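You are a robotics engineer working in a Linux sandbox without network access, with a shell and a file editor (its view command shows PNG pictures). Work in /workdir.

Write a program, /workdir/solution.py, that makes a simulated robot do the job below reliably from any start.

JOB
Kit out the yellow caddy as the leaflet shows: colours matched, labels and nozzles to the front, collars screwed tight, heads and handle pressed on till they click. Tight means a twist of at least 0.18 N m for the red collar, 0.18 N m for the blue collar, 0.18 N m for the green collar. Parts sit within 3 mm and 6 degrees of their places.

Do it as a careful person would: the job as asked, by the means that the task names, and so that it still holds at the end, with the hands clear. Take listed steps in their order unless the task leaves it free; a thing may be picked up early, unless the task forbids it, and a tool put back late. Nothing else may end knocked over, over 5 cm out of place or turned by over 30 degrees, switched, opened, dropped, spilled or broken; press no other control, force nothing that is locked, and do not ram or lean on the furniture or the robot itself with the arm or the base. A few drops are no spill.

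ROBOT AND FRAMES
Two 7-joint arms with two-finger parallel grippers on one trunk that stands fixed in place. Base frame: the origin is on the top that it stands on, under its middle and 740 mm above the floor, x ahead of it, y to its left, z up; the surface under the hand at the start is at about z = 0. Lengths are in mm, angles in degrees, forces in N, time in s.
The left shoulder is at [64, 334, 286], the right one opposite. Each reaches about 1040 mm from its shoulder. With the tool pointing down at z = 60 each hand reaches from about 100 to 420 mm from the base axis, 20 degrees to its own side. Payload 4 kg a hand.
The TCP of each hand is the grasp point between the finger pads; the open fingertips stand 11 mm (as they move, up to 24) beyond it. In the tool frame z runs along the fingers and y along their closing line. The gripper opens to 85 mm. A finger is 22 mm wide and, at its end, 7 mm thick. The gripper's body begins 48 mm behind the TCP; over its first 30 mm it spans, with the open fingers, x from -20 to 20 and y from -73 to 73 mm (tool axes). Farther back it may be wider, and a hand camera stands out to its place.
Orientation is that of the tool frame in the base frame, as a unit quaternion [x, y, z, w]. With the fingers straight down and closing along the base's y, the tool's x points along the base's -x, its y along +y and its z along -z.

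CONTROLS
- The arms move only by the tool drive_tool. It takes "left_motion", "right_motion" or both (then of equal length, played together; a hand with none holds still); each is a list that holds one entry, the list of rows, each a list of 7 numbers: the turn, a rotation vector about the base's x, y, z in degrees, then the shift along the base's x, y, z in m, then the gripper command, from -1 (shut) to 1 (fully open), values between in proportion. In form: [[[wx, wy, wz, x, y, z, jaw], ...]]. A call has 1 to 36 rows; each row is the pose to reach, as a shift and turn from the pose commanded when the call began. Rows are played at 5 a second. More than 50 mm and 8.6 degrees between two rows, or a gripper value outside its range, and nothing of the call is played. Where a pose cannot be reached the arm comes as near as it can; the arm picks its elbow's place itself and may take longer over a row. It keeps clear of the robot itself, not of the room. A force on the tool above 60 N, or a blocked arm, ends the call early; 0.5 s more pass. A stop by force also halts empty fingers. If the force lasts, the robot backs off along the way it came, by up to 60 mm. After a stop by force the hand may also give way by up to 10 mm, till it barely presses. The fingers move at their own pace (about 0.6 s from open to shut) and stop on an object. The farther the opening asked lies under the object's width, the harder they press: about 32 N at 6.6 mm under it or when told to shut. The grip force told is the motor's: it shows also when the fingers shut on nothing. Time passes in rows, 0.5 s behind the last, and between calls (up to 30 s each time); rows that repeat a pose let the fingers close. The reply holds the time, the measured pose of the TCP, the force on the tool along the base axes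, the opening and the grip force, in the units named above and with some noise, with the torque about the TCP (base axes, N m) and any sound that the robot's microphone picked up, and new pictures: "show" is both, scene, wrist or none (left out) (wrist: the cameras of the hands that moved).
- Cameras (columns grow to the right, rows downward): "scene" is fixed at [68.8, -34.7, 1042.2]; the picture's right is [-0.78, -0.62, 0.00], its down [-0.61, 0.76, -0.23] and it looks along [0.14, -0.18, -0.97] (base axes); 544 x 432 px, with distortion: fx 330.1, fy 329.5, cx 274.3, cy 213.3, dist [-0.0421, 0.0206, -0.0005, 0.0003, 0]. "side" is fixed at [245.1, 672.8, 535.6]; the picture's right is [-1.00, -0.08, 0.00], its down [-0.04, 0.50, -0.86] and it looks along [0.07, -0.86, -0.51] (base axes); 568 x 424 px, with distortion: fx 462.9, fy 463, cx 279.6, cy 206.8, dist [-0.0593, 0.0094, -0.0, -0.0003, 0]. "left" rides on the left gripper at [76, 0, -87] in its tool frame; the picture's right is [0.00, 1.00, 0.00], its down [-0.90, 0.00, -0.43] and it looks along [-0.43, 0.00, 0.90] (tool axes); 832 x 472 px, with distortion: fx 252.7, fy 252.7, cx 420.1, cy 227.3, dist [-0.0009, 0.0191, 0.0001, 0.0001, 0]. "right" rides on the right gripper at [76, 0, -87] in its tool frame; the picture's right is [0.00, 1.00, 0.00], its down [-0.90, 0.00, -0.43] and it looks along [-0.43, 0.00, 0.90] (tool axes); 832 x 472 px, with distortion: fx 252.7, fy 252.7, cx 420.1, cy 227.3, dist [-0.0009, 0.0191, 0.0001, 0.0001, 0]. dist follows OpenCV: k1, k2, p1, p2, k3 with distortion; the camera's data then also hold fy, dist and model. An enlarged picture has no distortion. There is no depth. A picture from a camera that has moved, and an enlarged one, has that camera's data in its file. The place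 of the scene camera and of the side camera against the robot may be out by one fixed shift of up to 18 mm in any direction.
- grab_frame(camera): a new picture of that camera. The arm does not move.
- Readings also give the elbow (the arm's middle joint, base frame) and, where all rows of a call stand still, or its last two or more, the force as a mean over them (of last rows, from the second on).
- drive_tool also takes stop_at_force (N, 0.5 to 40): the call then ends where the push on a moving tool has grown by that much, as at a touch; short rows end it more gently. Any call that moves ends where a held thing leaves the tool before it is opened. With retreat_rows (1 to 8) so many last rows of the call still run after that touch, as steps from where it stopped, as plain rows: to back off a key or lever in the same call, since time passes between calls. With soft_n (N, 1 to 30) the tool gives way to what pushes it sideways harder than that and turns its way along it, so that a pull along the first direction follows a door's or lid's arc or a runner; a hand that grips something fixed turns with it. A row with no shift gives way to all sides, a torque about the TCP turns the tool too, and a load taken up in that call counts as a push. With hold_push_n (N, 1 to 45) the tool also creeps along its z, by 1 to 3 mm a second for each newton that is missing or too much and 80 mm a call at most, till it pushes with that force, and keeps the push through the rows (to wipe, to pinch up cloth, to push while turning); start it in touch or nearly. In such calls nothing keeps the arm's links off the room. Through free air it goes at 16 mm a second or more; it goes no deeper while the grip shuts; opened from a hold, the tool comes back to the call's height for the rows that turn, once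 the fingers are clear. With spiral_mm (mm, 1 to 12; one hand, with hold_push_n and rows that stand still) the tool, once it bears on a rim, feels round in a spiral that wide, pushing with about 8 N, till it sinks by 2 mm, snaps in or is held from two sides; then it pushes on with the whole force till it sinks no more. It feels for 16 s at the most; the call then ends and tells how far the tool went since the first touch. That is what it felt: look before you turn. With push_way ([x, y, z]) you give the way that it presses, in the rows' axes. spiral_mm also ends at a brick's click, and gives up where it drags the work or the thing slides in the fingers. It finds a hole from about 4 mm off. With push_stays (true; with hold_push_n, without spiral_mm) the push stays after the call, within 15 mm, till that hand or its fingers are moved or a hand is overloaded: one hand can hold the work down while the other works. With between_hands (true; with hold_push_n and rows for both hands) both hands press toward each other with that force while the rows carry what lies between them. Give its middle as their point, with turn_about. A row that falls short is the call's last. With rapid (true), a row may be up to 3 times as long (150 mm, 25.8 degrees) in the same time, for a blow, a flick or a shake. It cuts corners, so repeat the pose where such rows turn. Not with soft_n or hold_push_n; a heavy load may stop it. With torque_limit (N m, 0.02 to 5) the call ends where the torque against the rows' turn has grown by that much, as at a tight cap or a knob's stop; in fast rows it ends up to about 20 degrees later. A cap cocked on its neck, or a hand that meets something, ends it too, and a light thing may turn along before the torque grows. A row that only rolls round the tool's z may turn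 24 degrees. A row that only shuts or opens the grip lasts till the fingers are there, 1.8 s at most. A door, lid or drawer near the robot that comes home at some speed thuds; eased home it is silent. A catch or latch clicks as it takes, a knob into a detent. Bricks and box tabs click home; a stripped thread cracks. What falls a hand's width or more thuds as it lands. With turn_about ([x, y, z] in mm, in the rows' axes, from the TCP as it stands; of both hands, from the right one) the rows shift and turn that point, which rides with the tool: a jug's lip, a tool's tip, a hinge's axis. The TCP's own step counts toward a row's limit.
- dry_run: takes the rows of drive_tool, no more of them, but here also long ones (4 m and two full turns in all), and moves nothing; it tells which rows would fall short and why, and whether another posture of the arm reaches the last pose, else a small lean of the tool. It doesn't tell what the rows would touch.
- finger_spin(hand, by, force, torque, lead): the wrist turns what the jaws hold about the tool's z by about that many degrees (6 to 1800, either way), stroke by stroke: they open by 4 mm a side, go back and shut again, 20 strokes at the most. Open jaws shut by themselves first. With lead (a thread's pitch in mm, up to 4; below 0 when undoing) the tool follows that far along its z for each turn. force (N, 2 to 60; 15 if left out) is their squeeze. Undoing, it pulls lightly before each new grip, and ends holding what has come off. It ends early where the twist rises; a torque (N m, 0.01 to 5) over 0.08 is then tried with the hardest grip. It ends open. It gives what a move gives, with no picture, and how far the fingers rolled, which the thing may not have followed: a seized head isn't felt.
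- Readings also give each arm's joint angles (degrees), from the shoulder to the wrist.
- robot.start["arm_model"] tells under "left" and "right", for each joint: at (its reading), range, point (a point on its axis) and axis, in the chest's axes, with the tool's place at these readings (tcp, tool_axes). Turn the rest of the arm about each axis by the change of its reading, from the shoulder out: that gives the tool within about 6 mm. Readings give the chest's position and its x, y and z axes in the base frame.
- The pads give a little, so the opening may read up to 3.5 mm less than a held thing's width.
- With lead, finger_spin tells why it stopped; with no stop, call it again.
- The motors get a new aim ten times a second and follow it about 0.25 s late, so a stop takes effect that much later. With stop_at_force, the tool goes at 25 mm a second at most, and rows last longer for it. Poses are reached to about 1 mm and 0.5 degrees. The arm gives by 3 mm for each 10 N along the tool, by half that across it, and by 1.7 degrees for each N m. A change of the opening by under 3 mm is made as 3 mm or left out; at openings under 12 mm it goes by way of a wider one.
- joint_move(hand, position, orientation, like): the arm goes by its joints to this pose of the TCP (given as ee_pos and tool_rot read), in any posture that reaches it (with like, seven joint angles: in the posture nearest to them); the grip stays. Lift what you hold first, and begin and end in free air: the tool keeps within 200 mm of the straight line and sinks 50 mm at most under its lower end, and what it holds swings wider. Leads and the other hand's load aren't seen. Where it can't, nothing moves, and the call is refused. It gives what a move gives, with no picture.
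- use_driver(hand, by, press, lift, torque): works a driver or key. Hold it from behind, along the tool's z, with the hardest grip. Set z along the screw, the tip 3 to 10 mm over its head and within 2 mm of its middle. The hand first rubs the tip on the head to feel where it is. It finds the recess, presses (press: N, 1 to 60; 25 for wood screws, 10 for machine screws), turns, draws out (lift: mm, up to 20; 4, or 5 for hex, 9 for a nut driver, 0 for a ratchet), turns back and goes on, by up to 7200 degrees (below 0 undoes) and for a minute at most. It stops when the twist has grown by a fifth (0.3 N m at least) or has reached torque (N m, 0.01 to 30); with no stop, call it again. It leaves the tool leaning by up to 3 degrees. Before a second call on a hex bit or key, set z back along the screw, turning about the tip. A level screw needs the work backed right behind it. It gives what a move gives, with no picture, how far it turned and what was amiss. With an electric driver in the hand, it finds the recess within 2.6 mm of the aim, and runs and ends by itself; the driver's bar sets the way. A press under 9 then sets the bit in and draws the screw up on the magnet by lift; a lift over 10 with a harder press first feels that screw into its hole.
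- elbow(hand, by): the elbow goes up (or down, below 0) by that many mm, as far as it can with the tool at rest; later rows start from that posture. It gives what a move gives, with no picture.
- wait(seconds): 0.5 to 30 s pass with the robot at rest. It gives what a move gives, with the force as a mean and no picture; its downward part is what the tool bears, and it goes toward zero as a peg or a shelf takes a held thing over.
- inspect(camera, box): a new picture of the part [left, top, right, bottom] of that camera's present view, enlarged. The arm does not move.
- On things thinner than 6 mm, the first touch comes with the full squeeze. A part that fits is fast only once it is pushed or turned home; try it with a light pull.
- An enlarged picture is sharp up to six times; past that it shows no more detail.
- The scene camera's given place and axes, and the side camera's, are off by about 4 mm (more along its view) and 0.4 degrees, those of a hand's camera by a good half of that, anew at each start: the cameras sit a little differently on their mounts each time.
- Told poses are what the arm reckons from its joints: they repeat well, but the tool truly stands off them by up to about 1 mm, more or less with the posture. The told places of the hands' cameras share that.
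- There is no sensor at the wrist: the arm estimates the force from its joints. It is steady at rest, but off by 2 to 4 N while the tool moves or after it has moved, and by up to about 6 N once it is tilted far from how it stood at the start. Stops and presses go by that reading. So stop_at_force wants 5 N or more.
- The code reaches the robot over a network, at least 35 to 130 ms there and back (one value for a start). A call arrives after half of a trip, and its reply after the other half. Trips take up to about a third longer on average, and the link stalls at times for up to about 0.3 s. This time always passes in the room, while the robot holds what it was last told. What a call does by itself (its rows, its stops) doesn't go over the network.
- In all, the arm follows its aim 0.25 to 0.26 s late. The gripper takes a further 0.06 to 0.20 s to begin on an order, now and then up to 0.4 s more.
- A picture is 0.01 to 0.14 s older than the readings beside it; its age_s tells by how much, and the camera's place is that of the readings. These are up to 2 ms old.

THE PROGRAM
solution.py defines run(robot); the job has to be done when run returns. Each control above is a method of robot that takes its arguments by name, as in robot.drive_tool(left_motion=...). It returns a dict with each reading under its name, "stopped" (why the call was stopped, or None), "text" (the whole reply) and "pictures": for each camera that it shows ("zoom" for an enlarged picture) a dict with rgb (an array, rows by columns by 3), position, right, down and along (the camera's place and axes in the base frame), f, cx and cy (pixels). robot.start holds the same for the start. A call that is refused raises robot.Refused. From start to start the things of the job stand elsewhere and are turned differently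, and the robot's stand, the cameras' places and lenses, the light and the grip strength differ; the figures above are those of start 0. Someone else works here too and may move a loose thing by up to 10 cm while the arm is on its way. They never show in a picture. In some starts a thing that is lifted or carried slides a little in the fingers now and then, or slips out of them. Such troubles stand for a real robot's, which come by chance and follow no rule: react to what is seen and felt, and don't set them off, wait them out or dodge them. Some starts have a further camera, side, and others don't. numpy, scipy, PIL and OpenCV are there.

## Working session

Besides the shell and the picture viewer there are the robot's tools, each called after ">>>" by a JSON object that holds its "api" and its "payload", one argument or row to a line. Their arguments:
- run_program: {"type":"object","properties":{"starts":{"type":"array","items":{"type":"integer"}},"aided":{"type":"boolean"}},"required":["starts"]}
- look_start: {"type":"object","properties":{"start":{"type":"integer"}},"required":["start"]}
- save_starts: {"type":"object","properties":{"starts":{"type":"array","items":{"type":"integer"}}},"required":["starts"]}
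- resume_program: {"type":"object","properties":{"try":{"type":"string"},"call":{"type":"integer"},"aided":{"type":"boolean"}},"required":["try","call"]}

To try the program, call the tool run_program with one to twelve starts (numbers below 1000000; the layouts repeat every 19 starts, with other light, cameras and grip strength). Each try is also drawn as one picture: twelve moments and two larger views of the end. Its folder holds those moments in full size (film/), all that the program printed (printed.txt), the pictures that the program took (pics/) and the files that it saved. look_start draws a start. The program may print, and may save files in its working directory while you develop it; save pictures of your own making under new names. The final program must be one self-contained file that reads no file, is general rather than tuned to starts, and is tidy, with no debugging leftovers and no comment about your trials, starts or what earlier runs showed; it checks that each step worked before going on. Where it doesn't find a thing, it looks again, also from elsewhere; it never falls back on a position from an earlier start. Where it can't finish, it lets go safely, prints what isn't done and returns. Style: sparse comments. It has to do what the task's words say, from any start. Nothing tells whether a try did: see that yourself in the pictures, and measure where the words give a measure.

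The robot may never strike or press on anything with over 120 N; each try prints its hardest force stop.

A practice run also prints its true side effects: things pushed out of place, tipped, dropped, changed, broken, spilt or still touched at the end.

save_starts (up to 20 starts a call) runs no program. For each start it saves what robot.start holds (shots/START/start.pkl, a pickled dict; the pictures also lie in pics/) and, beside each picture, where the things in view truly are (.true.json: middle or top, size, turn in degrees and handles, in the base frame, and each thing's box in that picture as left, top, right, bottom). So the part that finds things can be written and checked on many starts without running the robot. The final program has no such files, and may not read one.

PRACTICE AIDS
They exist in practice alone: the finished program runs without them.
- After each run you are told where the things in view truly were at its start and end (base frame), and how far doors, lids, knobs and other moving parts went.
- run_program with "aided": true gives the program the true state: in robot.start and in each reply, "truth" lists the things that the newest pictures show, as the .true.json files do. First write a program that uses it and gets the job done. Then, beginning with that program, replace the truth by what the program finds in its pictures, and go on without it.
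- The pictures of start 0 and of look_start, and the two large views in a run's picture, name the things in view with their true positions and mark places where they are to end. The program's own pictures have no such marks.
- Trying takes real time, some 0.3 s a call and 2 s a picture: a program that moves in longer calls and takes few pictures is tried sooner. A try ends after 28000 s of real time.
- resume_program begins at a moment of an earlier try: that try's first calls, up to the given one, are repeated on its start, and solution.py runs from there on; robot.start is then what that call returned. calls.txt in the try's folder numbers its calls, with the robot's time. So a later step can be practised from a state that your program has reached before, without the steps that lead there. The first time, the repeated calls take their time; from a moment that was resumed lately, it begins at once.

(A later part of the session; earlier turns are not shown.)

```bash
cd /workdir && cat src/00_head.py src/10_mesh.py src/15_parts.py src/20_arm.py
```

```text
"""Kits out the cleaning caddy: bottles, dip tubes, collars, heads, brush, pumice block, handle.

Lengths are in mm and angles in degrees. A pose is a 4 x 4 matrix in the base frame.
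"""
import functools
import itertools

import cv2
import numpy as np
from scipy import ndimage
from scipy.spatial import ConvexHull
from scipy.spatial.transform import Rotation

EX, EY, EZ = np.eye(3)
COLOURS = ("red", "blue", "green")
NEVER = 1e4


class Trouble(Exception):
    """A step did not work."""


# ---------------------------------------------------------------- poses

def wrap(angle, period=360.0):
    return (angle + period / 2) % period - period / 2


def unit(v):
    return v / np.maximum(np.linalg.norm(v, axis=-1, keepdims=True), 1e-9)


def shift(x=0.0, y=0.0, z=0.0):
    pose = np.eye(4)
    pose[:3, 3] = x, y, z
    return pose


def turn(axis, angle=1.0):
    pose = np.eye(4)
    pose[:3, :3] = cv2.Rodrigues(np.radians(np.asarray(axis, float) * angle))[0]
    return pose


def inverse(pose):
    return np.linalg.inv(pose)


def apply(pose, points):
    return np.asarray(points, float) @ pose[:3, :3].T + pose[:3, 3]


def apply_each(poses, points):
    return points @ poses[:, :3, :3].transpose(0, 2, 1) + poses[:, None, :3, 3]


def nudged(pose, step):
    """Shifts by step[:3] and turns about the pose's own origin by step[3:], in outer axes."""
    out = pose.copy()
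    out[:3, :3] = turn(step[3:])[:3, :3] @ pose[:3, :3]
    out[:3, 3] += step[:3]
    return out


def difference(a, b):
    """The step that nudges a into b."""
    spin = Rotation.from_matrix(b[:3, :3] @ a[:3, :3].T).as_rotvec(degrees=True)
    return np.r_[b[:3, 3] - a[:3, 3], spin]


def gap(a, b):
    step = difference(a, b)
    return np.linalg.norm(step[:3]), np.linalg.norm(step[3:])


def heading(v):
    return np.degrees(np.arctan2(v[1], v[0]))


def lean(v):
    return np.degrees(np.arccos(np.clip(v[..., 2], -1, 1)))


def upright(x, y, z=0.0, yaw=0.0):
    return shift(x, y, z) @ turn(EZ, yaw)


def pointing_down(x, y, z, yaw, tilt=0.0):
    """A tool pose with its camera toward yaw; tilt swings the fingers toward the camera's side."""
    return upright(x, y, z, yaw) @ turn(EX, 180) @ turn(EY, tilt)


def line(start, goal, pace):
    """Poses along the straight way, pace apart at most."""
    step = difference(start, goal)
    count = int(max(np.linalg.norm(step[:3]) / pace, np.linalg.norm(step[3:]) / 7.5)) + 1
    return [nudged(start, step * (k + 1) / count) for k in range(count)]


# ---------------------------------------------------------------- shapes

def ring(hx, hy, r, z, n=6):
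    """A rounded rectangle at height z."""
    a = (np.arange(4 * n) + 0.5) * np.pi / (2 * n)
    c, s = np.cos(a), np.sin(a)
    reach = r / np.sqrt(c[0]) if n > 1 else r / c[0]
    return np.c_[np.sign(c) * (hx - r) + reach * c, np.sign(s) * (hy - r) + reach * s, np.full(4 * n, z)]


def lathe(*profile, n=6):
    return np.array([ring(r, r, r, z, n) for r, z in profile])


def capped(rings):
    rings = np.asarray(rings, float)
    ends = [r.mean(0) + 0.01 * (r - r.mean(0)) for r in (rings[0], rings[-1])]
    return np.array([ends[0], *rings, ends[1]])


def block(hx, hy, z0, z1, r=0.1, n=1):
    return capped([ring(hx, hy, r, z0, n), ring(hx, hy, r, z1, n)])


def slab(outline, half):
    """An outline in the y-z plane, drawn out along x."""
    y, z = np.transpose(outline).astype(float)
    if np.sum(y * np.roll(z, -1) - z * np.roll(y, -1)) < 0:
        y, z = y[::-1], z[::-1]
    return capped([np.c_[np.full(len(y), x), y, z] for x in (-half, half)])


class Mesh:
    """Surfaces lofted through stacks of rings, with the edges that a camera can see on them."""

    def __init__(self, *lofts, lines=()):
        quads, ends, sides = [], [], []
        for rings in lofts:
            after = np.roll(rings, -1, 1)
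            faces = np.stack([rings[:-1], after[:-1], after[1:], rings[1:]], 2)
            number = sum(map(len, quads)) + np.arange(faces[..., 0, 0].size).reshape(faces.shape[:2])
            padded = np.vstack([number[:1], number, number[-1:]])
            quads.append(faces.reshape(-1, 4, 3))
            ends += [np.stack([rings, after], 2), np.stack([rings[:-1], rings[1:]], 2)]
            sides += [np.stack([padded[:-1], padded[1:]], 2), np.stack([np.roll(number, 1, 1), number], 2)]
        self.quads = np.vstack(quads)
        self.ends = np.vstack([e.reshape(-1, 2, 3) for e in ends])
        self.sides = np.vstack([s.reshape(-1, 2) for s in sides])
        cross = np.cross(self.quads[:, 2] - self.quads[:, 0], self.quads[:, 3] - self.quads[:, 1])
        self.normals, self.areas = unit(cross), np.linalg.norm(cross, axis=1) / 2
        self.sharp = np.einsum("ij,ij->i", *self.normals[self.sides.T]) < 0.62
        for z in lines:
            self.sharp |= np.abs(self.ends[:, :, 2] - z).max(1) < 0.01
        self.corners = self.quads.reshape(-1, 3)
        self.low, self.high = self.corners.min(0), self.corners.max(0)
        self.middle = (self.low + self.high) / 2
        self.radius = np.linalg.norm(self.corners - self.middle, axis=1).max()

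    def hides(self, eye, points, slack=1.0):
        """Which of the points lie behind this mesh, seen from eye (all in the mesh's frame)."""
        quads = self.quads - eye
        depth = np.einsum("ij,ij->i", self.normals, quads[:, 0])
        front = (depth < 0) & (self.areas > 0.3)
        quads, rays = quads[front], points - eye
        walls = unit(np.cross(quads, np.roll(quads, -1, 1))).astype(np.float32)
        ways = unit(rays).astype(np.float32)
        inside = np.ones((len(points), len(quads)), bool)
        for k in range(4):
            inside &= ways @ walls[:, k].T <= 1e-7
        i, j = np.nonzero(inside)
        hit = depth[front][j] / np.minimum(np.einsum("ij,ij->i", ways[i], self.normals[front][j]), -1e-6)
        hidden = np.zeros(len(points), bool)
        hidden[i[hit < np.linalg.norm(rays[i], axis=1) - slack]] = True
        return hidden

    def marks(self, eye, spacing):
        """Edge numbers and fractions of points along the outlines and creases that face eye."""
        front = (np.einsum("ij,ij->i", self.normals, self.quads[:, 0] - eye) < 0)[self.sides]
        shown = np.nonzero((front[:, 0] != front[:, 1]) | (self.sharp & front.any(1)))[0]
        run = np.r_[0, np.cumsum(np.linalg.norm(np.diff(self.ends[shown], axis=1)[:, 0], axis=1))]
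        along = np.arange(spacing / 2, run[-1], spacing)
        k = np.searchsorted(run, along) - 1
        return shown[k], (along - run[k]) / (run[k + 1] - run[k])

    def edges(self, eye, spacing):
        number, part = self.marks(eye, spacing)
        a, b = self.ends[number, 0], self.ends[number, 1]
        points = a + part[:, None] * (b - a)
        seen = ~self.hides(eye, points)
        return points[seen], unit(b - a)[seen]


# ---------------------------------------------------------------- the parts

PITCH, FRONT_ROW, BACK_ROW, FLOOR = 92.0, -37.0, 41.0, 12.0
RACK_PITCH, RACK_TOP = 64.0, 8.0


def pocket(x, y, hx, hy, r, top, rim, n=3):
    rings = [ring(hx - inset, hy - inset, max(r - inset, 0.5), z, n)
             for inset, z in ((0, 8), (0, top), (rim, top), (4.1, top - 5), (4.1, FLOOR))]
    return capped(rings)[1:] + [x, y, 0]


class Kind:
    """What is known of a sort of part.

    solids: rounded boxes (x, y, z0, z1, half x, half y, corner radius) that stand for it in clearance checks.
    tinted, plain: tell the points of its surface that bear its colour, and those that don't.
    grips: (point, closing axis, width, depths of the fingertips past the point, cost).
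    rests: the ways in which it can stand or lie, as turns of its frame.
    turns: the number of turns about its z that leave it looking the same.
    stands: whether it stays upright without a holder.
    """

    def __init__(self, mesh, solids, tinted=None, plain=None, grips=(), rests=(), turns=1, stands=True):
        self.mesh, self.solids, self.grips, self.turns = mesh, np.array(solids, float), grips, turns
        self.round, self.steady = turns > 4, slice(0, 1) if stands else slice(1, 3)
        self.rests = [shift(z=-apply(r, mesh.corners)[:, 2].min()) @ r for r in (np.eye(4), *rests)]
        count = 4000
        face = np.searchsorted(np.cumsum(mesh.areas), (np.arange(count) + 0.5) / count * mesh.areas.sum())
        u, v = (np.arange(count)[:, None] * [0.7548777, 0.5698403] % 1).T[:, :, None]
        a, b, c, d = mesh.quads[face].transpose(1, 0, 2)
        points, normals = (1 - v) * (a + u * (b - a)) + v * (d + u * (c - d)), mesh.normals[face]

        def patch(chosen):
            spots = np.c_[points, normals][chosen]
            return spots[np.linspace(0, len(spots) - 1, 200).astype(int)]

        self.tinted = patch(tinted(points, normals) if tinted else slice(None))
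        self.plain = patch(plain(points, normals)) if plain else np.empty((0, 6))
        pool, hull = np.vstack([mesh.corners, points]), [mesh.middle]
        far = np.full(len(pool), np.inf)
        for _ in range(50):
            far = np.minimum(far, np.linalg.norm(pool - hull[-1], axis=1))
            hull.append(pool[far.argmax()])
        self.hull = np.array(hull)


CADDY = Kind(
    Mesh(block(135, 75, 0, 7.7, 2, 2),
         *[pocket(k * PITCH, FRONT_ROW, 31.8, 31.8, 7.5, 44, 1.3) for k in (-1, 0, 1)],
         pocket(-PITCH, BACK_ROW, 24.5, 24.5, 24.5, 46, 1.5, 6),
         pocket(0, BACK_ROW, 15.2, 11.2, 4.5, 57, 1.7),
         pocket(PITCH, BACK_ROW, 32.5, 18.2, 6, 46, 1.3)),
    [(0, 0, 0, 8, 135, 75, 0), (0, FRONT_ROW, 0, 44, 124, 32, 7), (-PITCH, BACK_ROW, 0, 46, 25, 25, 25),
     (0, BACK_ROW, 0, 57, 15, 11, 4), (PITCH, BACK_ROW, 0, 46, 33, 18, 5)],
    lambda p, n: n[:, 2] > -0.5)

RACK = Kind(
    Mesh(block(94.8, 129.8, 0, RACK_TOP, 1.5, 2),
         *[lathe((13.3, RACK_TOP), (13.3, 137.5), (10.5, 137.5)) + [k * RACK_PITCH, 45, 0] for k in (-1, 0, 1)]),
    [(0, 0, -8, RACK_TOP, 95, 130, 0), (30, 108, 0, 45, 15, 11, 2),
     *[(k * RACK_PITCH, 45, 0, 137.5, 13.4, 13.4, 13.4) for k in (-1, 0, 1)],
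     *[(k * RACK_PITCH, -20, 0, top, r, r, r) for k in (-1, 0, 1) for top, r in ((35, 10), (55, 6))]],
    lambda p, n: p[:, 2] > RACK_TOP - 1)
RACK.plain = np.array([(*point, 0, *EZ) for t in np.linspace(-1, 1, 32)
                       for point in ((-103, 130 * t), (103, 130 * t), (95 * t, -138), (95 * t, 138))])

BOTTLE = Kind(
    Mesh(capped([*[ring(26.9, 26.9, 8.6, z) for z in (1.5, 88.3, 96.5, 101.5)],
                 *lathe((13.3, 122), (13, 140), (11, 140), (11, 90))]), lines=(88.3, 96.5)),
    [(0, 0, 0, 103, 27, 27, 8), (0, 0, 0, 113, 20, 20, 12), (0, 0, 0, 140, 14, 14, 14)],
    lambda p, n: (np.abs(p[:, 2] - 92.4) < 4) & (np.abs(p[:, :2]).max(1) > 20),
    lambda p, n: (np.abs(p[:, 2] - 67) > 37) & (np.hypot(p[:, 0], p[:, 1]) > 12),
    [((0, 0, 100), EX, 54, (24, 17), 0), ((0, 0, 100), EY, 54, (24, 17), 0),
     *[((0, 0, 133), turn(EZ, a)[:3, 0], 27.5, (10, 6), 60) for a in range(0, 180, 30)]],
    [turn(EX, 90)], 4)
BOTTLE.rests[0] = np.eye(4)
LABEL = np.array([(x, -27, z, *-EY) for x in range(-14, 15, 2) for z in range(73, 85, 2)], float)

TUBE = Kind(
    Mesh(capped(lathe((2.8, -128), (2.8, -32), (9.5, -22), (9.5, 0), (13, 0), (13, 3), (6, 3), (6, 28.5), (4.7, 30), n=4))),
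    [(0, 0, -128, 0, 3, 3, 3), (0, 0, -26, 0, 10, 10, 10), (0, 0, 0, 3, 13, 13, 13), (0, 0, 0, 30, 6, 6, 6)],
    None, None, [((0, 0, 18), EX, 12, (13, 9, 5), 0)], [turn(EX, 85.5)], 24, False)
TUBE.rests[0] = shift(z=137.5 - RACK_TOP)

COLLAR = Kind(
    Mesh(lathe((7, 21.3), (7, 18.5), (14.5, 18.5), (14.5, 0), (17.8, 0), (17.8, 21.3), (7, 21.3))),
    [(0, 0, 0, 21, 18, 18, 18)],
    lambda p, n: (np.hypot(p[:, 0], p[:, 1]) > 15) | (np.abs(n[:, 2]) > 0.5), None,
    [((0, 0, 11), EX, 36, (9, 6.5, 4), 0)], [turn(EX, 180), turn(EX, 90)], 24)

HEAD = Kind(
    Mesh(slab([(19.6, 14), (26.3, 22.2), (18, 37.4), (0.2, 42.5), (-34.7, 39), (-34.7, 22.2), (-11.3, 14)], 11.5),
         lathe((7, 8), (7, 0), (10.4, 0), (10.4, 14), n=4),
         slab([(-46.1, 23.9), (-46.1, 37.4), (-34.8, 37.4), (-34.8, 23.9)], 7.6),
         slab([(-23.3, 18), (-26.2, -0.4), (-33, 1.8), (-33.3, 21.7)], 5.5),
         slab([(-26.2, -0.4), (-41.7, -18.6), (-44.1, -15.9), (-33, 1.8)], 5.5)),
    [(0, -4, 14, 42, 12, 31, 1), (0, 0, 0, 14, 10.4, 10.4, 10.4), (0, -40, 23, 38, 8, 6.5, 1),
     (0, -29, 0, 20, 5.5, 5, 1), (0, -37, -19, 0, 5.5, 7, 1)],
    lambda p, n: (p[:, 1] > -34.75) & ((p[:, 1] > -20) | (p[:, 2] > 22)),
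    lambda p, n: (p[:, 1] < -38) | ((p[:, 1] < -20) & (p[:, 2] < 8)),
    [((0, -1, 28), EX, 24, (15, 10), 0), ((0, -10, 26), EY, 73, (9, 5, 1), 0), ((0, 0, 21), EZ, 42.5, (9, 5), 40)],
    [turn(EY, 90), turn(EY, -90), turn(EX, 174.3)], 1, False)
HEAD.rests[0] = shift(z=35.3 - RACK_TOP) @ turn(EX, 3.7)

BRUSH = Kind(
    Mesh(capped(lathe((18.4, 0), (18.4, 22.5), (18.8, 22.6), (18.8, 30.8), (7.4, 38.4), (9.8, 110.4), (6, 117.8), n=5))),
    [(0, 0, 0, 34, 19, 19, 19), (0, 0, 0, 118, 9.3, 9.3, 9.3)],
    lambda p, n: p[:, 2] > 23, None, [((0, 0, 100), EX, 18.3, (18, 7), 0)], [turn(EX, 90), turn(EX, 96.4)], 24)

PUMICE = Kind(
    Mesh(capped([ring(27.4 - e, 12.8 - e, 4 - e, z, 2) for e, z in ((2, 0), (0, 2.5), (0, 72.3), (2, 75))])),
    [(0, 0, 0, 75, 27.5, 13, 3)],
    None, None, [((0, 0, 60), EX, 55, (18, 8, 4), 0), ((0, 0, 60), EY, 26, (18,), 0)],
    [turn(EX, 90), turn(EY, 90)], 2)

HANDLE = Kind(
    Mesh(block(10.6, 6, 0, 212.8, 1, 1),
         capped([ring(9.7 - e, 10.6 - e, 7 - e, x, 3) for x, e in ((-49.5, 3), (-46, 0), (46, 0), (49.5, 3))]
                )[..., [2, 0, 1]] + [0, 0, 223.4]),
    [(0, 0, 0, 215, 11, 7, 1), (0, 0, 212, 234, 50, 10, 3)],
    None, None, [((0, 0, 223), EY, 20, (17,), 0), ((0, 0, 160), EX, 22, (5, 2), 40)], [turn(EX, 89)], 2, False)

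HOLDERS = {TUBE: [(k * RACK_PITCH, 45) for k in (-1, 0, 1)], HANDLE: [(30, 108)]}


class Thing:
    """One part. seat is its place in the caddy's frame, base the part that takes it, pose None where unknown."""

    def __init__(self, name, kind, colour, pose=None, seat=None, base=None):
        self.name, self.kind, self.colour, self.pose = name, kind, colour, pose
        self.seat, self.base = seat, base
        self.aboard = self.done = False
        self.last_seen = None

    def lose(self, near=None):
        self.last_seen = self.middle if near is None else near
        self.pose, self.aboard, self.done = None, False, False

    def moved(self, pose):
        return Thing(self.name, self.kind, self.colour, pose)

    @property
    def middle(self):
        return apply(self.pose, self.kind.mesh.middle)

    def hides(self, eye, points):
        rays, middle = points - eye, self.middle - eye
        part = np.clip(rays @ middle / np.einsum("ij,ij->i", rays, rays), 0, 1)
        hidden = np.linalg.norm(part[:, None] * rays - middle, axis=1) < self.kind.mesh.radius
        if hidden.any():
            back = inverse(self.pose)
            hidden[hidden] = self.kind.mesh.hides(apply(back, eye), apply(back, points[hidden]))
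        return hidden


# ---------------------------------------------------------------- the gripper

LENS = shift(76, 0, -87) @ turn(EY, -25.5) @ turn(EZ, 90)
WIDEST = 85.0


def fingertip(width):
    """How far the fingertips stand beyond the TCP."""
    return np.sqrt(57.15 ** 2 - (width / 2 - 5) ** 2) - 32.2


def knuckles(width):
    """The (y, z) ends of a finger's inner and outer link."""
    half, tip = width / 2, fingertip(width)
    return np.array([[(12.7, -76), (half + 7.8, tip - 44)], [(55 + width / 11, -63 - width / 3.5), (half + 25, tip - 50)]])


def finger_pads(width):
    tip = fingertip(width)
    outline = [(-11, tip - 37.5), (11, tip - 37.5), (11, tip - 3), (8, tip), (-8, tip), (-11, tip - 3)]
    return [apply(turn(EZ, 90), slab(outline, 3.3)) + [0, side * (width / 2 + 3.3), 0] for side in (-1, 1)]


def gripper_outline(width):
    """Corner points of convex pieces that cover the gripper as its own camera sees it."""
    half, tip = width / 2, fingertip(width)
    square = np.array([(-1, -1), (-1, 1), (1, 1), (1, -1)])
    sections = [(9, [(half + 7, tip - 5), (half + 14.5, tip - 5), (half + 14.5, tip - 44), (half + 7, tip - 44)]),
                (14, [(half + 5, tip - 36), (half + 16, tip - 36), (half + 30, tip - 46), (half + 5, tip - 60)]),
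                (15, [(0, -47), (24, -47), (44, -80), (0, -110)])]
    sections += [(x, (link[:, None] + 6 * square).reshape(-1, 2)) for x, link in zip((20, 16), knuckles(width))]
    return [np.array([(x, side * y, z) for y, z in outline for x in (-hx, hx)])
            for hx, outline in sections for side in (-1, 1)] + [p.reshape(-1, 3) for p in finger_pads(width)]


def gripper_balls(width):
    """Balls (x, y, z, radius) that fill the gripper and the wrist; the first 24 are the pads."""
    half, tip = width / 2, fingertip(width)
    finger = [(x, half + 3.8, tip - z, 3.8) for x in (-7.2, 0, 7.2) for z in (3.8, 13, 23, 33)]
    finger += [(x, half + 9, tip - z, 5) for x in (-3.5, 3.5) for z in (11, 22, 33)]
    inner, outer = knuckles(width)
    finger += [(x, *(inner[0] + t * (inner[1] - inner[0])), 7) for x in (-12, 0, 12) for t in (0.5, 0.75, 1)]
    finger += [(x, *(outer[0] + t * (outer[1] - outer[0])), 8) for x in (-7, 7) for t in (0, 0.33, 0.67, 1)]
    finger += [(0, 9, -61, 14), (0, 24, -80, 20), (56, 30, -153, 22), (-45, 7, -93, 16), (-45, 7, -109, 16)]
    balls = [(x, side * y, z, r) for x, y, z, r in finger for side in (-1, 1)]
    balls += [(82, 0, -99, 22), (54, 0, -114, 10), (56, 0, -153, 22)]
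    return np.array(balls + [(0, 0, -z, 41) for z in (128, 165, 200, 235, 270)] + [(0, 0, -310, 55)])


# ---------------------------------------------------------------- kinematics

class Linkage:
    """One arm's joints, taken from the robot's own model."""

    def __init__(self, model, chest):
        back, points, axes = chest, [], []
        for point, axis, angle in zip(np.array(model["point"]), np.array(model["axis"]), model["at"]):
            points.append(apply(back, point))
            axes.append(back[:3, :3] @ axis)
            back = back @ shift(*point) @ turn(axis, -angle) @ shift(*-point)
        tool = shift(*model["tcp"])
        tool[:3, :3] = Rotation.from_matrix(np.transpose(model["tool_axes"])).as_matrix()
        self.points, self.axes, self.tool = np.array(points), unit(np.array(axes)), back @ tool
        self.low, self.high = np.transpose(model["range"])
        self.signs = np.sign(self.axes.sum(1))
        self.shoulder = np.r_[points[0][:2], points[1][2]]
        self.lengths = np.diff([points[1][2], points[3][2], points[5][2], self.tool[2, 3]])

    def joints(self, poses):
        """The joint angles that reach these poses with the elbow up."""
        upper, fore, hand = self.lengths
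        wrist = poses[:, :3, 3] - hand * poses[:, :3, 2] - self.shoulder
        span = np.linalg.norm(wrist, axis=1)
        bend = np.arccos(np.clip((span ** 2 - upper ** 2 - fore ** 2) / (2 * upper * fore), -1, 1))
        swing = np.arctan2(wrist[:, 1], wrist[:, 0])
        bow = np.arccos(wrist[:, 2] / span) - np.arctan2(fore * np.sin(bend), upper + fore * np.cos(bend))
        forearm = Rotation.from_euler("ZY", np.c_[swing, bow + bend]).inv().as_matrix()
        rest = forearm @ poses[:, :3, :3] @ self.tool[:3, :3].T
        side = np.where(rest[:, 0, 2] < 0, -1, 1)
        angles = (swing, bow, 0 * bow, bend, np.arctan2(side * rest[:, 1, 2], side * rest[:, 0, 2]),
                  side * np.arccos(np.clip(rest[:, 2, 2], -1, 1)), np.arctan2(side * rest[:, 2, 1], -side * rest[:, 2, 0]))
        return np.degrees(np.transpose(angles)) * self.signs

    def strain(self, joints):
        """A cost that grows toward the joints' limits."""
        spare = np.minimum(joints - self.low - [40, 5, 0, 12, 0, 3, 10], self.high - joints - [40, 5, 0, 2, 0, 2, 10])
        cost = 20 * (ramp(spare, np.array([30, 10, 1, 8, 1, 6, 20]), 0) ** 2).sum(-1) + (joints[..., 4] / 25) ** 2
        return cost + NEVER * (spare.min(-1) < 0)
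```

```bash
cd /workdir && cat src/30_view.py src/35_find.py
```

```text
# ---------------------------------------------------------------- pictures

HUES = {"red": (-25, -12, 11, 17), "orange": (12, 17, 29, 35), "yellow": (31, 37, 56, 68),
        "green": (75, 95, 160, 175), "blue": (192, 204, 234, 244)}


def ramp(value, zero, one):
    return np.clip((value - zero) / (one - zero), 0, 1)


def blur(image, sigma):
    return cv2.GaussianBlur(image, (0, 0), sigma)


def colour_cast(rgb):
    rgb = blur(rgb.astype(np.float32), 2)[::4, ::4].reshape(-1, 3) + 1
    lit = rgb[(rgb.mean(1) > np.median(rgb)) & (rgb.max(1) < 245)]
    return np.median(lit / lit.mean(1, keepdims=True), axis=0)


def camera_pose(picture):
    pose = shift(*picture["position"])
    pose[:3, :3] = Rotation.from_matrix(np.transpose([picture[axis] for axis in ("right", "down", "along")])).as_matrix()
    return pose


class View:
    """An enlarged picture from a hand's camera, with that camera's pose."""

    def __init__(self, picture, tool, width, mount, cast):
        self.f, self.centre = picture["f"], np.array([picture["cx"], picture["cy"]])
        self.rgb = np.clip(picture["rgb"] / cast, 0, 255).astype(np.uint8)
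        self.size = np.array(self.rgb.shape[1::-1])
        self.told, self.tool, self.width = camera_pose(picture), tool, width
        self.pose = self.told @ mount
        self.clear = np.ones(self.rgb.shape[:2], np.uint8)
        for piece in gripper_outline(width):
            corners = np.clip(self.project(apply(tool, piece)), -20000, 20000).astype(np.int32)
            cv2.fillConvexPoly(self.clear, cv2.convexHull(corners), 0)
        self.clear = cv2.erode(self.clear, None, iterations=int(2 + self.f / 130))
        self.masks = {}
        self.tones = np.log(blur(self.rgb.astype(np.float32), 0.8) + 20)

    @property
    def eye(self):
        return self.pose[:3, 3]

    def project(self, points):
        local = (points - self.eye) @ self.pose[:3, :3]
        return self.centre + self.f * local[..., :2] / np.maximum(local[..., 2:], 1e-3)

    def scale(self, points):
        """Pixels per mm at these points."""
        return self.f / np.maximum((points - self.eye) @ self.pose[:3, 2], 30)

    def framed(self, points):
        pixels = self.project(points)
        return ((pixels > 3) & (pixels < self.size - 4)).all(-1)

    def at(self, image, points):
        column, row = np.clip(np.round(self.project(points)), 0, self.size - 1).astype(int).T
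        return image[row, column]

    def shows(self, points, screens=()):
        """Which points are in the picture and not behind the gripper or the given things."""
        seen = self.framed(points) & (self.at(self.clear, points) > 0)
        for thing in screens:
            seen[seen] = ~thing.hides(self.eye, points[seen])
        return seen

    def mask(self, colour):
        """How well each pixel fits a colour or a finish, from 0 to 255."""
        if colour not in self.masks:
            rgb = blur(self.rgb.astype(np.float32), 0.7)
            hue, saturation, value = cv2.split(cv2.cvtColor(rgb, cv2.COLOR_RGB2HSV))
            vivid = ramp(saturation * value / (value + 12), 0.14, 0.26)
            light = value / np.percentile(value[::4, ::4][self.clear[::4, ::4] >= self.clear.max()] + 1, 75)
            if colour in HUES:
                a, b, c, d = HUES[colour]
                hue = (hue - a) % 360 + a
                fit = vivid * ramp(hue, a, b) * ramp(hue, d, c)
            elif colour == "speckled":
                size = min(1.0, 0.75 * self.eye[2] / self.f)
                small = cv2.resize(np.log1p(light), None, fx=size, fy=size, interpolation=cv2.INTER_AREA)
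                rough = np.sqrt(np.abs(cv2.medianBlur(cv2.cornerMinEigenVal(small, 3), 5)))
                fit = (1 - vivid) * cv2.resize(ramp(rough, 0.011, 0.023), tuple(self.size))
            else:
                fit = (1 - vivid) * ramp(light, *((0.7, 0.5) if colour == "dark" else (0.4, 0.6)))
            self.masks[colour] = (255 * fit * self.clear).astype(np.uint8)
        return self.masks[colour]


def sample(image, pixels):
    """Bilinear look-up for an (n, m, 2) array of pixels."""
    pixels = np.clip(pixels, -10, 5000).astype(np.float32)
    return np.concatenate([cv2.remap(image, pixels[k:k + 20000], None, cv2.INTER_LINEAR, borderMode=cv2.BORDER_REPLICATE)
                           for k in range(0, len(pixels), 20000)])


class Probes:
    """Short search lines across a model's edges in one picture."""

    def __init__(self, view, points, ways, reach):
        pixels = view.project(points)
        along = view.project(points + 0.1 * ways) - pixels
        self.scale = np.median(view.scale(points))
        along = unit(along)
        across = along[:, ::-1] * [1, -1]
        self.points = points
        self.slope = np.stack([np.einsum("ij,ij->i", view.project(points + 0.1 * e) - pixels, across) * 10
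                               for e in np.eye(3)], 1)
        self.half = int(np.clip(reach * self.scale, 4, 70)) + 2
        line = pixels[:, None] + np.arange(-self.half - 1, self.half + 2)[:, None] * across[:, None]
        tones = sum(sample(view.tones, line + k * along[:, None]) for k in (-3, -1.5, 0, 1.5, 3)) / 5
        steep = np.linalg.norm(tones[:, 2:] - tones[:, :-2], axis=2) / 2
        before, here, after = steep[:, :-2], steep[:, 1:-1], steep[:, 2:]
        peak = (here > before) & (here >= after)
        self.offsets = np.arange(1 - self.half, self.half) + peak * (after - before) / np.maximum(
            2 * (2 * here - before - after), 1e-9)
        self.strength = peak * here ** 2 / (here ** 2 + 0.03 ** 2) * np.sqrt(here / (steep.max(1, keepdims=True) + 1e-9))

    def pull(self, moved, width):
        """For probes whose edges have moved so many pixels: the way to the picture's edge, and its weight."""
        miss = self.offsets - moved[:, None]
        weight = self.strength * np.exp(-0.5 * (miss / max(width * self.scale, 0.8)) ** 2)
        best = np.arange(len(miss)), weight.argmax(1)
        return miss[best], weight[best]

    def jacobian(self, frame):
        """How the edges move in the picture for shifts along and turns round a frame's axes."""
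        return np.c_[self.slope @ frame[:3, :3], np.radians(np.cross(self.points - frame[:3, 3], self.slope)) @ frame[:3, :3]]


# ---------------------------------------------------------------- finding things

SLIDING = np.array([8, 8, 0.01, 0.01, 0.01, 12])
FREE = np.array([8, 8, 5, 12, 12, 12])


def probe(thing, view, screens, reach):
    mesh = thing.kind.mesh
    if not view.framed(apply(thing.pose, thing.kind.hull)).any():
        return None
    points, ways = mesh.edges(apply(inverse(thing.pose), view.eye), np.sqrt(mesh.radius) / 3.5)
    points = apply(thing.pose, points)
    seen = view.shows(points, screens)
    return Probes(view, points[seen], ways[seen] @ thing.pose[:3, :3].T, reach) if seen.sum() > 12 else None


def probe_pads(view, reach):
    points, ways = Mesh(*finger_pads(view.width)).edges(apply(inverse(view.tool), view.eye), 1.0)
    points = apply(view.tool, points)
    return Probes(view, points, ways @ view.tool[:3, :3].T, reach) if view.framed(points).all() else None


def solve(rows, sofar, width):
    """The step, in standard deviations, that lays the probed edges on the pictures' edges."""
    step = np.zeros(len(sofar))
    for _ in range(6):
        matrix, pull = np.eye(len(step)), -(sofar + step)
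        for probes, jacobian in rows:
            miss, weight = probes.pull(jacobian @ step, width)
            weight = weight / (4 * (0.25 + (0.3 * probes.scale) ** 2))
            matrix = matrix + jacobian.T @ (jacobian * weight[:, None])
            pull = pull + jacobian.T @ (weight * miss)
        step += np.linalg.solve(matrix, pull)
    return step


def fitted(thing, views, screens, play=SLIDING, frame=None, widths=(4, 2, 1, 0.6)):
    """The thing, moved by about play at most (along and round frame's axes) to match the pictures."""
    frame = shift(*thing.middle) if frame is None else frame
    inside, sofar = inverse(frame) @ thing.pose, np.zeros(6)
    for width in widths:
        found = filter(None, (probe(thing, view, screens, 3 * width) for view in views))
        sofar += solve([(probes, probes.jacobian(frame) * play) for probes in found], sofar, width)
        thing = thing.moved(frame @ nudged(np.eye(4), sofar * play) @ inside)
    if thing.kind.round:
        thing.pose = thing.pose @ turn(EZ, -(sofar * play)[3:] @ inside[:3, 2])
    return thing


def edge_support(thing, views, screens):
    found = filter(None, (probe(thing, view, screens, 2) for view in views))
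    weights = np.concatenate([np.zeros(10), *(p.pull(np.zeros(len(p.points)), 0.9)[1] for p in found)])
    return weights.mean()


def tint(thing, views, screens, patch):
    """How much of a patch on a thing is seen in the thing's colour, and how much is seen at all."""
    spots, normals = apply(thing.pose, patch[:, :3]), patch[:, 3:] @ thing.pose[:3, :3].T
    coloured = seen = 0.0
    for view in views:
        facing = np.einsum("ij,ij->i", unit(view.eye - spots), normals) - 0.15
        keep = facing > 0
        keep[keep] = view.shows(spots[keep], [thing, *screens])
        if keep.any():
            coloured += facing[keep] @ view.at(view.mask(thing.colour), spots[keep]) / 255 / len(spots)
            seen += facing[keep].sum() / len(spots)
    return coloured, seen


def support(thing, views, screens):
    """How well the pictures bear out that the thing is at its pose, from 0 to 1."""
    coloured, seen = tint(thing, views, screens, thing.kind.tinted)
    stained, bare = tint(thing, views, screens, thing.kind.plain)
    fit = (coloured + 0.003) / (seen + 0.004) - stained / (bare + 0.05)
    return edge_support(thing, views, screens) * ramp(fit, 0.15, 0.75)


class Votes:
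    """Level slices over a part of the bench that tell how often each point is seen in a colour."""
    CELL = 4.0

    def __init__(self, views, colour, known, low, high):
        self.low, self.shape = np.asarray(low), tuple(((np.asarray(high) - low) / self.CELL).astype(int))
        self.slices, self.warps, self.weights, self.layers = {}, {}, {}, []
        for view in views:
            open_ = view.clear * np.uint8(255)
            for thing in known:
                if view.framed(apply(thing.pose, thing.kind.hull)).any():
                    for quad in np.clip(view.project(apply(thing.pose, thing.kind.mesh.quads)), -9000, 9000):
                        cv2.fillConvexPoly(open_, quad.astype(np.int32), 0)
            open_ = cv2.erode(open_, None, iterations=3)
            self.layers.append((view, blur(np.dstack([np.minimum(view.mask(colour), open_), open_]), 2)))
        grid = np.dstack([*(np.indices(self.shape) * self.CELL + self.low[:, None, None]), np.full(self.shape, 70)])
        self.toward = np.array([unit(view.eye - grid) for view in views], np.float32)

    def at(self, level, normal):
        if level not in self.warps:
            self.warps[level] = np.array([cv2.split(cv2.warpPerspective(
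                layer, np.c_[EX * view.f, EY * view.f, [*view.centre, 1]] @ view.pose[:3, :3].T
                @ np.c_[EY * self.CELL, EX * self.CELL, [*self.low, level * self.CELL] - view.eye],
                self.shape[::-1], flags=cv2.WARP_INVERSE_MAP | cv2.INTER_NEAREST)) for view, layer in self.layers])
        if normal not in self.weights:
            self.weights[normal] = np.maximum(self.toward @ unit(np.float32(normal)) - 0.15, 0)
        if (level, normal) not in self.slices:
            coloured, seen = np.einsum("vcij,vij->cij", self.warps[level], self.weights[normal])
            self.slices[level, normal] = (coloured + 2) / (seen + 10)
        return self.slices[level, normal]

    def scores(self, pose, patch):
        """For each cell, the mean vote of a patch when its pose is shifted there."""
        cells = np.round(apply(pose, patch[::3, :3]) / self.CELL).astype(int)
        normals = np.round(1.3 * patch[::3, 3:] @ pose[:3, :3].T)
        pad = np.abs(cells[:, :2]).max(initial=1)
        total = np.zeros(np.add(self.shape, 2 * pad), np.float32)
        shown = normals[:, 2] >= 0
        for (i, j, level), normal in zip(cells[shown], normals[shown]):
            total[pad - i:pad - i + self.shape[0], pad - j:pad - j + self.shape[1]] += self.at(level, tuple(normal))
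        return total[pad:-pad, pad:-pad] / max(shown.sum(), 1)

    def guesses(self, kind, rest, places):
        """The likeliest poses of a part in one of its rests, at so many places."""
        period = 360 / kind.turns if abs(rest[2, 2]) > 0.999 else 360
        poses = [turn(EZ, yaw) @ rest for yaw in np.arange(0, period, 5 if kind.mesh.radius > 100 else 15)]
        poses = [shift(*-apply(pose, kind.tinted[:, :3].mean(0))[:2]) @ pose for pose in poses]
        scores = np.array([self.scores(pose, kind.tinted) - 0.7 * self.scores(pose, kind.plain) for pose in poses])
        best = scores.max(0)
        peaks = np.argwhere((best == ndimage.maximum_filter(best, 9)) & (best > max(0.21, 0.5 * best.max())))
        for i, j in sorted(peaks, key=lambda peak: -best[tuple(peak)])[:places]:
            corner = np.maximum([i - 4, j - 4], 0)
            window = scores[:, corner[0]:i + 5, corner[1]:j + 5]
            by_turn = window.max((1, 2))
            by_turn *= by_turn == ndimage.maximum_filter1d(by_turn, 3, mode="wrap")
            for k in np.argsort(-by_turn)[:min(2, np.count_nonzero(by_turn))]:
                cell = corner + np.unravel_index(window[k].argmax(), window[k].shape)
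                yield shift(*(self.low + cell * self.CELL)) @ poses[k]


def best_match(thing, guesses, views, screens):
    """Fits each guess as it rests, and the best ones also tilted. Gives the support and the thing."""
    def rated(candidate, factor=1.0):
        return factor * support(candidate, views, screens), candidate

    def first(pairs, count):
        return sorted(pairs, key=lambda pair: -pair[0])[:count]

    rough = first([rated(fitted(thing.moved(pose), views, screens, widths=(4, 1.5))) for pose in guesses], 3)
    fine = [rated(fitted(match, views, screens)) for _, match in rough]
    fine += [rated(fitted(match, views, screens, FREE, widths=(5, 3, 2, 1, 0.6)), 0.85) for _, match in rough]
    return first([(0.0, thing), *fine], 1)[0]


def search(thing, views, others, low, high, floors=(0, RACK_TOP)):
    alike = [other for other in others if other.colour == thing.colour or (thing.colour not in HUES and other.colour in HUES)]
    votes = Votes(views, thing.colour, alike, low, high)
    guesses = [pose for rest in thing.kind.rests for floor in floors
               for pose in votes.guesses(thing.kind, shift(z=floor) @ rest, 3)]
    return best_match(thing, guesses, views, others)


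def calibrate(cameras, things):
    """Fits the cameras' mounts and the things' poses together. cameras: lists of one camera's views."""
    play = np.r_[np.tile(SLIDING, len(things)), np.tile([2, 2, 3, 0.3, 0.3, 0.3], len(cameras))]
    before = [difference(np.eye(4), inverse(views[0].told) @ views[0].pose) for views in cameras]
    sofar = np.r_[np.zeros(6 * len(things)), *before] / play
    poses = [thing.pose for thing in things]
    for width in (5, 3, 2, 1.3, 0.8, 0.5):
        rows = []
        for number, views in enumerate(cameras, len(things)):
            for view in views:
                found = [probe(thing, view, things[:k] + things[k + 1:], 3 * width) for k, thing in enumerate(things)]
                for k, probes in enumerate([*found, probe_pads(view, 3 * width)]):
                    if probes:
                        jacobian = np.zeros((len(probes.points), len(sofar) // 6, 6))
                        jacobian[:, number] = -probes.jacobian(view.pose)
                        if k < len(things):
                            jacobian[:, k] = probes.jacobian(shift(*things[k].pose[:3, 3]))
                        rows.append((probes, jacobian.reshape(-1, len(sofar)) * play))
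        sofar += solve(rows, sofar, width)
        steps = (sofar * play).reshape(-1, 6)
        for thing, pose, step in zip(things, poses, steps):
            thing.pose = nudged(pose, step)
        mounts = [nudged(np.eye(4), step) for step in steps[len(things):]]
        for views, mount in zip(cameras, mounts):
            for view in views:
                view.pose = view.told @ mount
    return mounts
```

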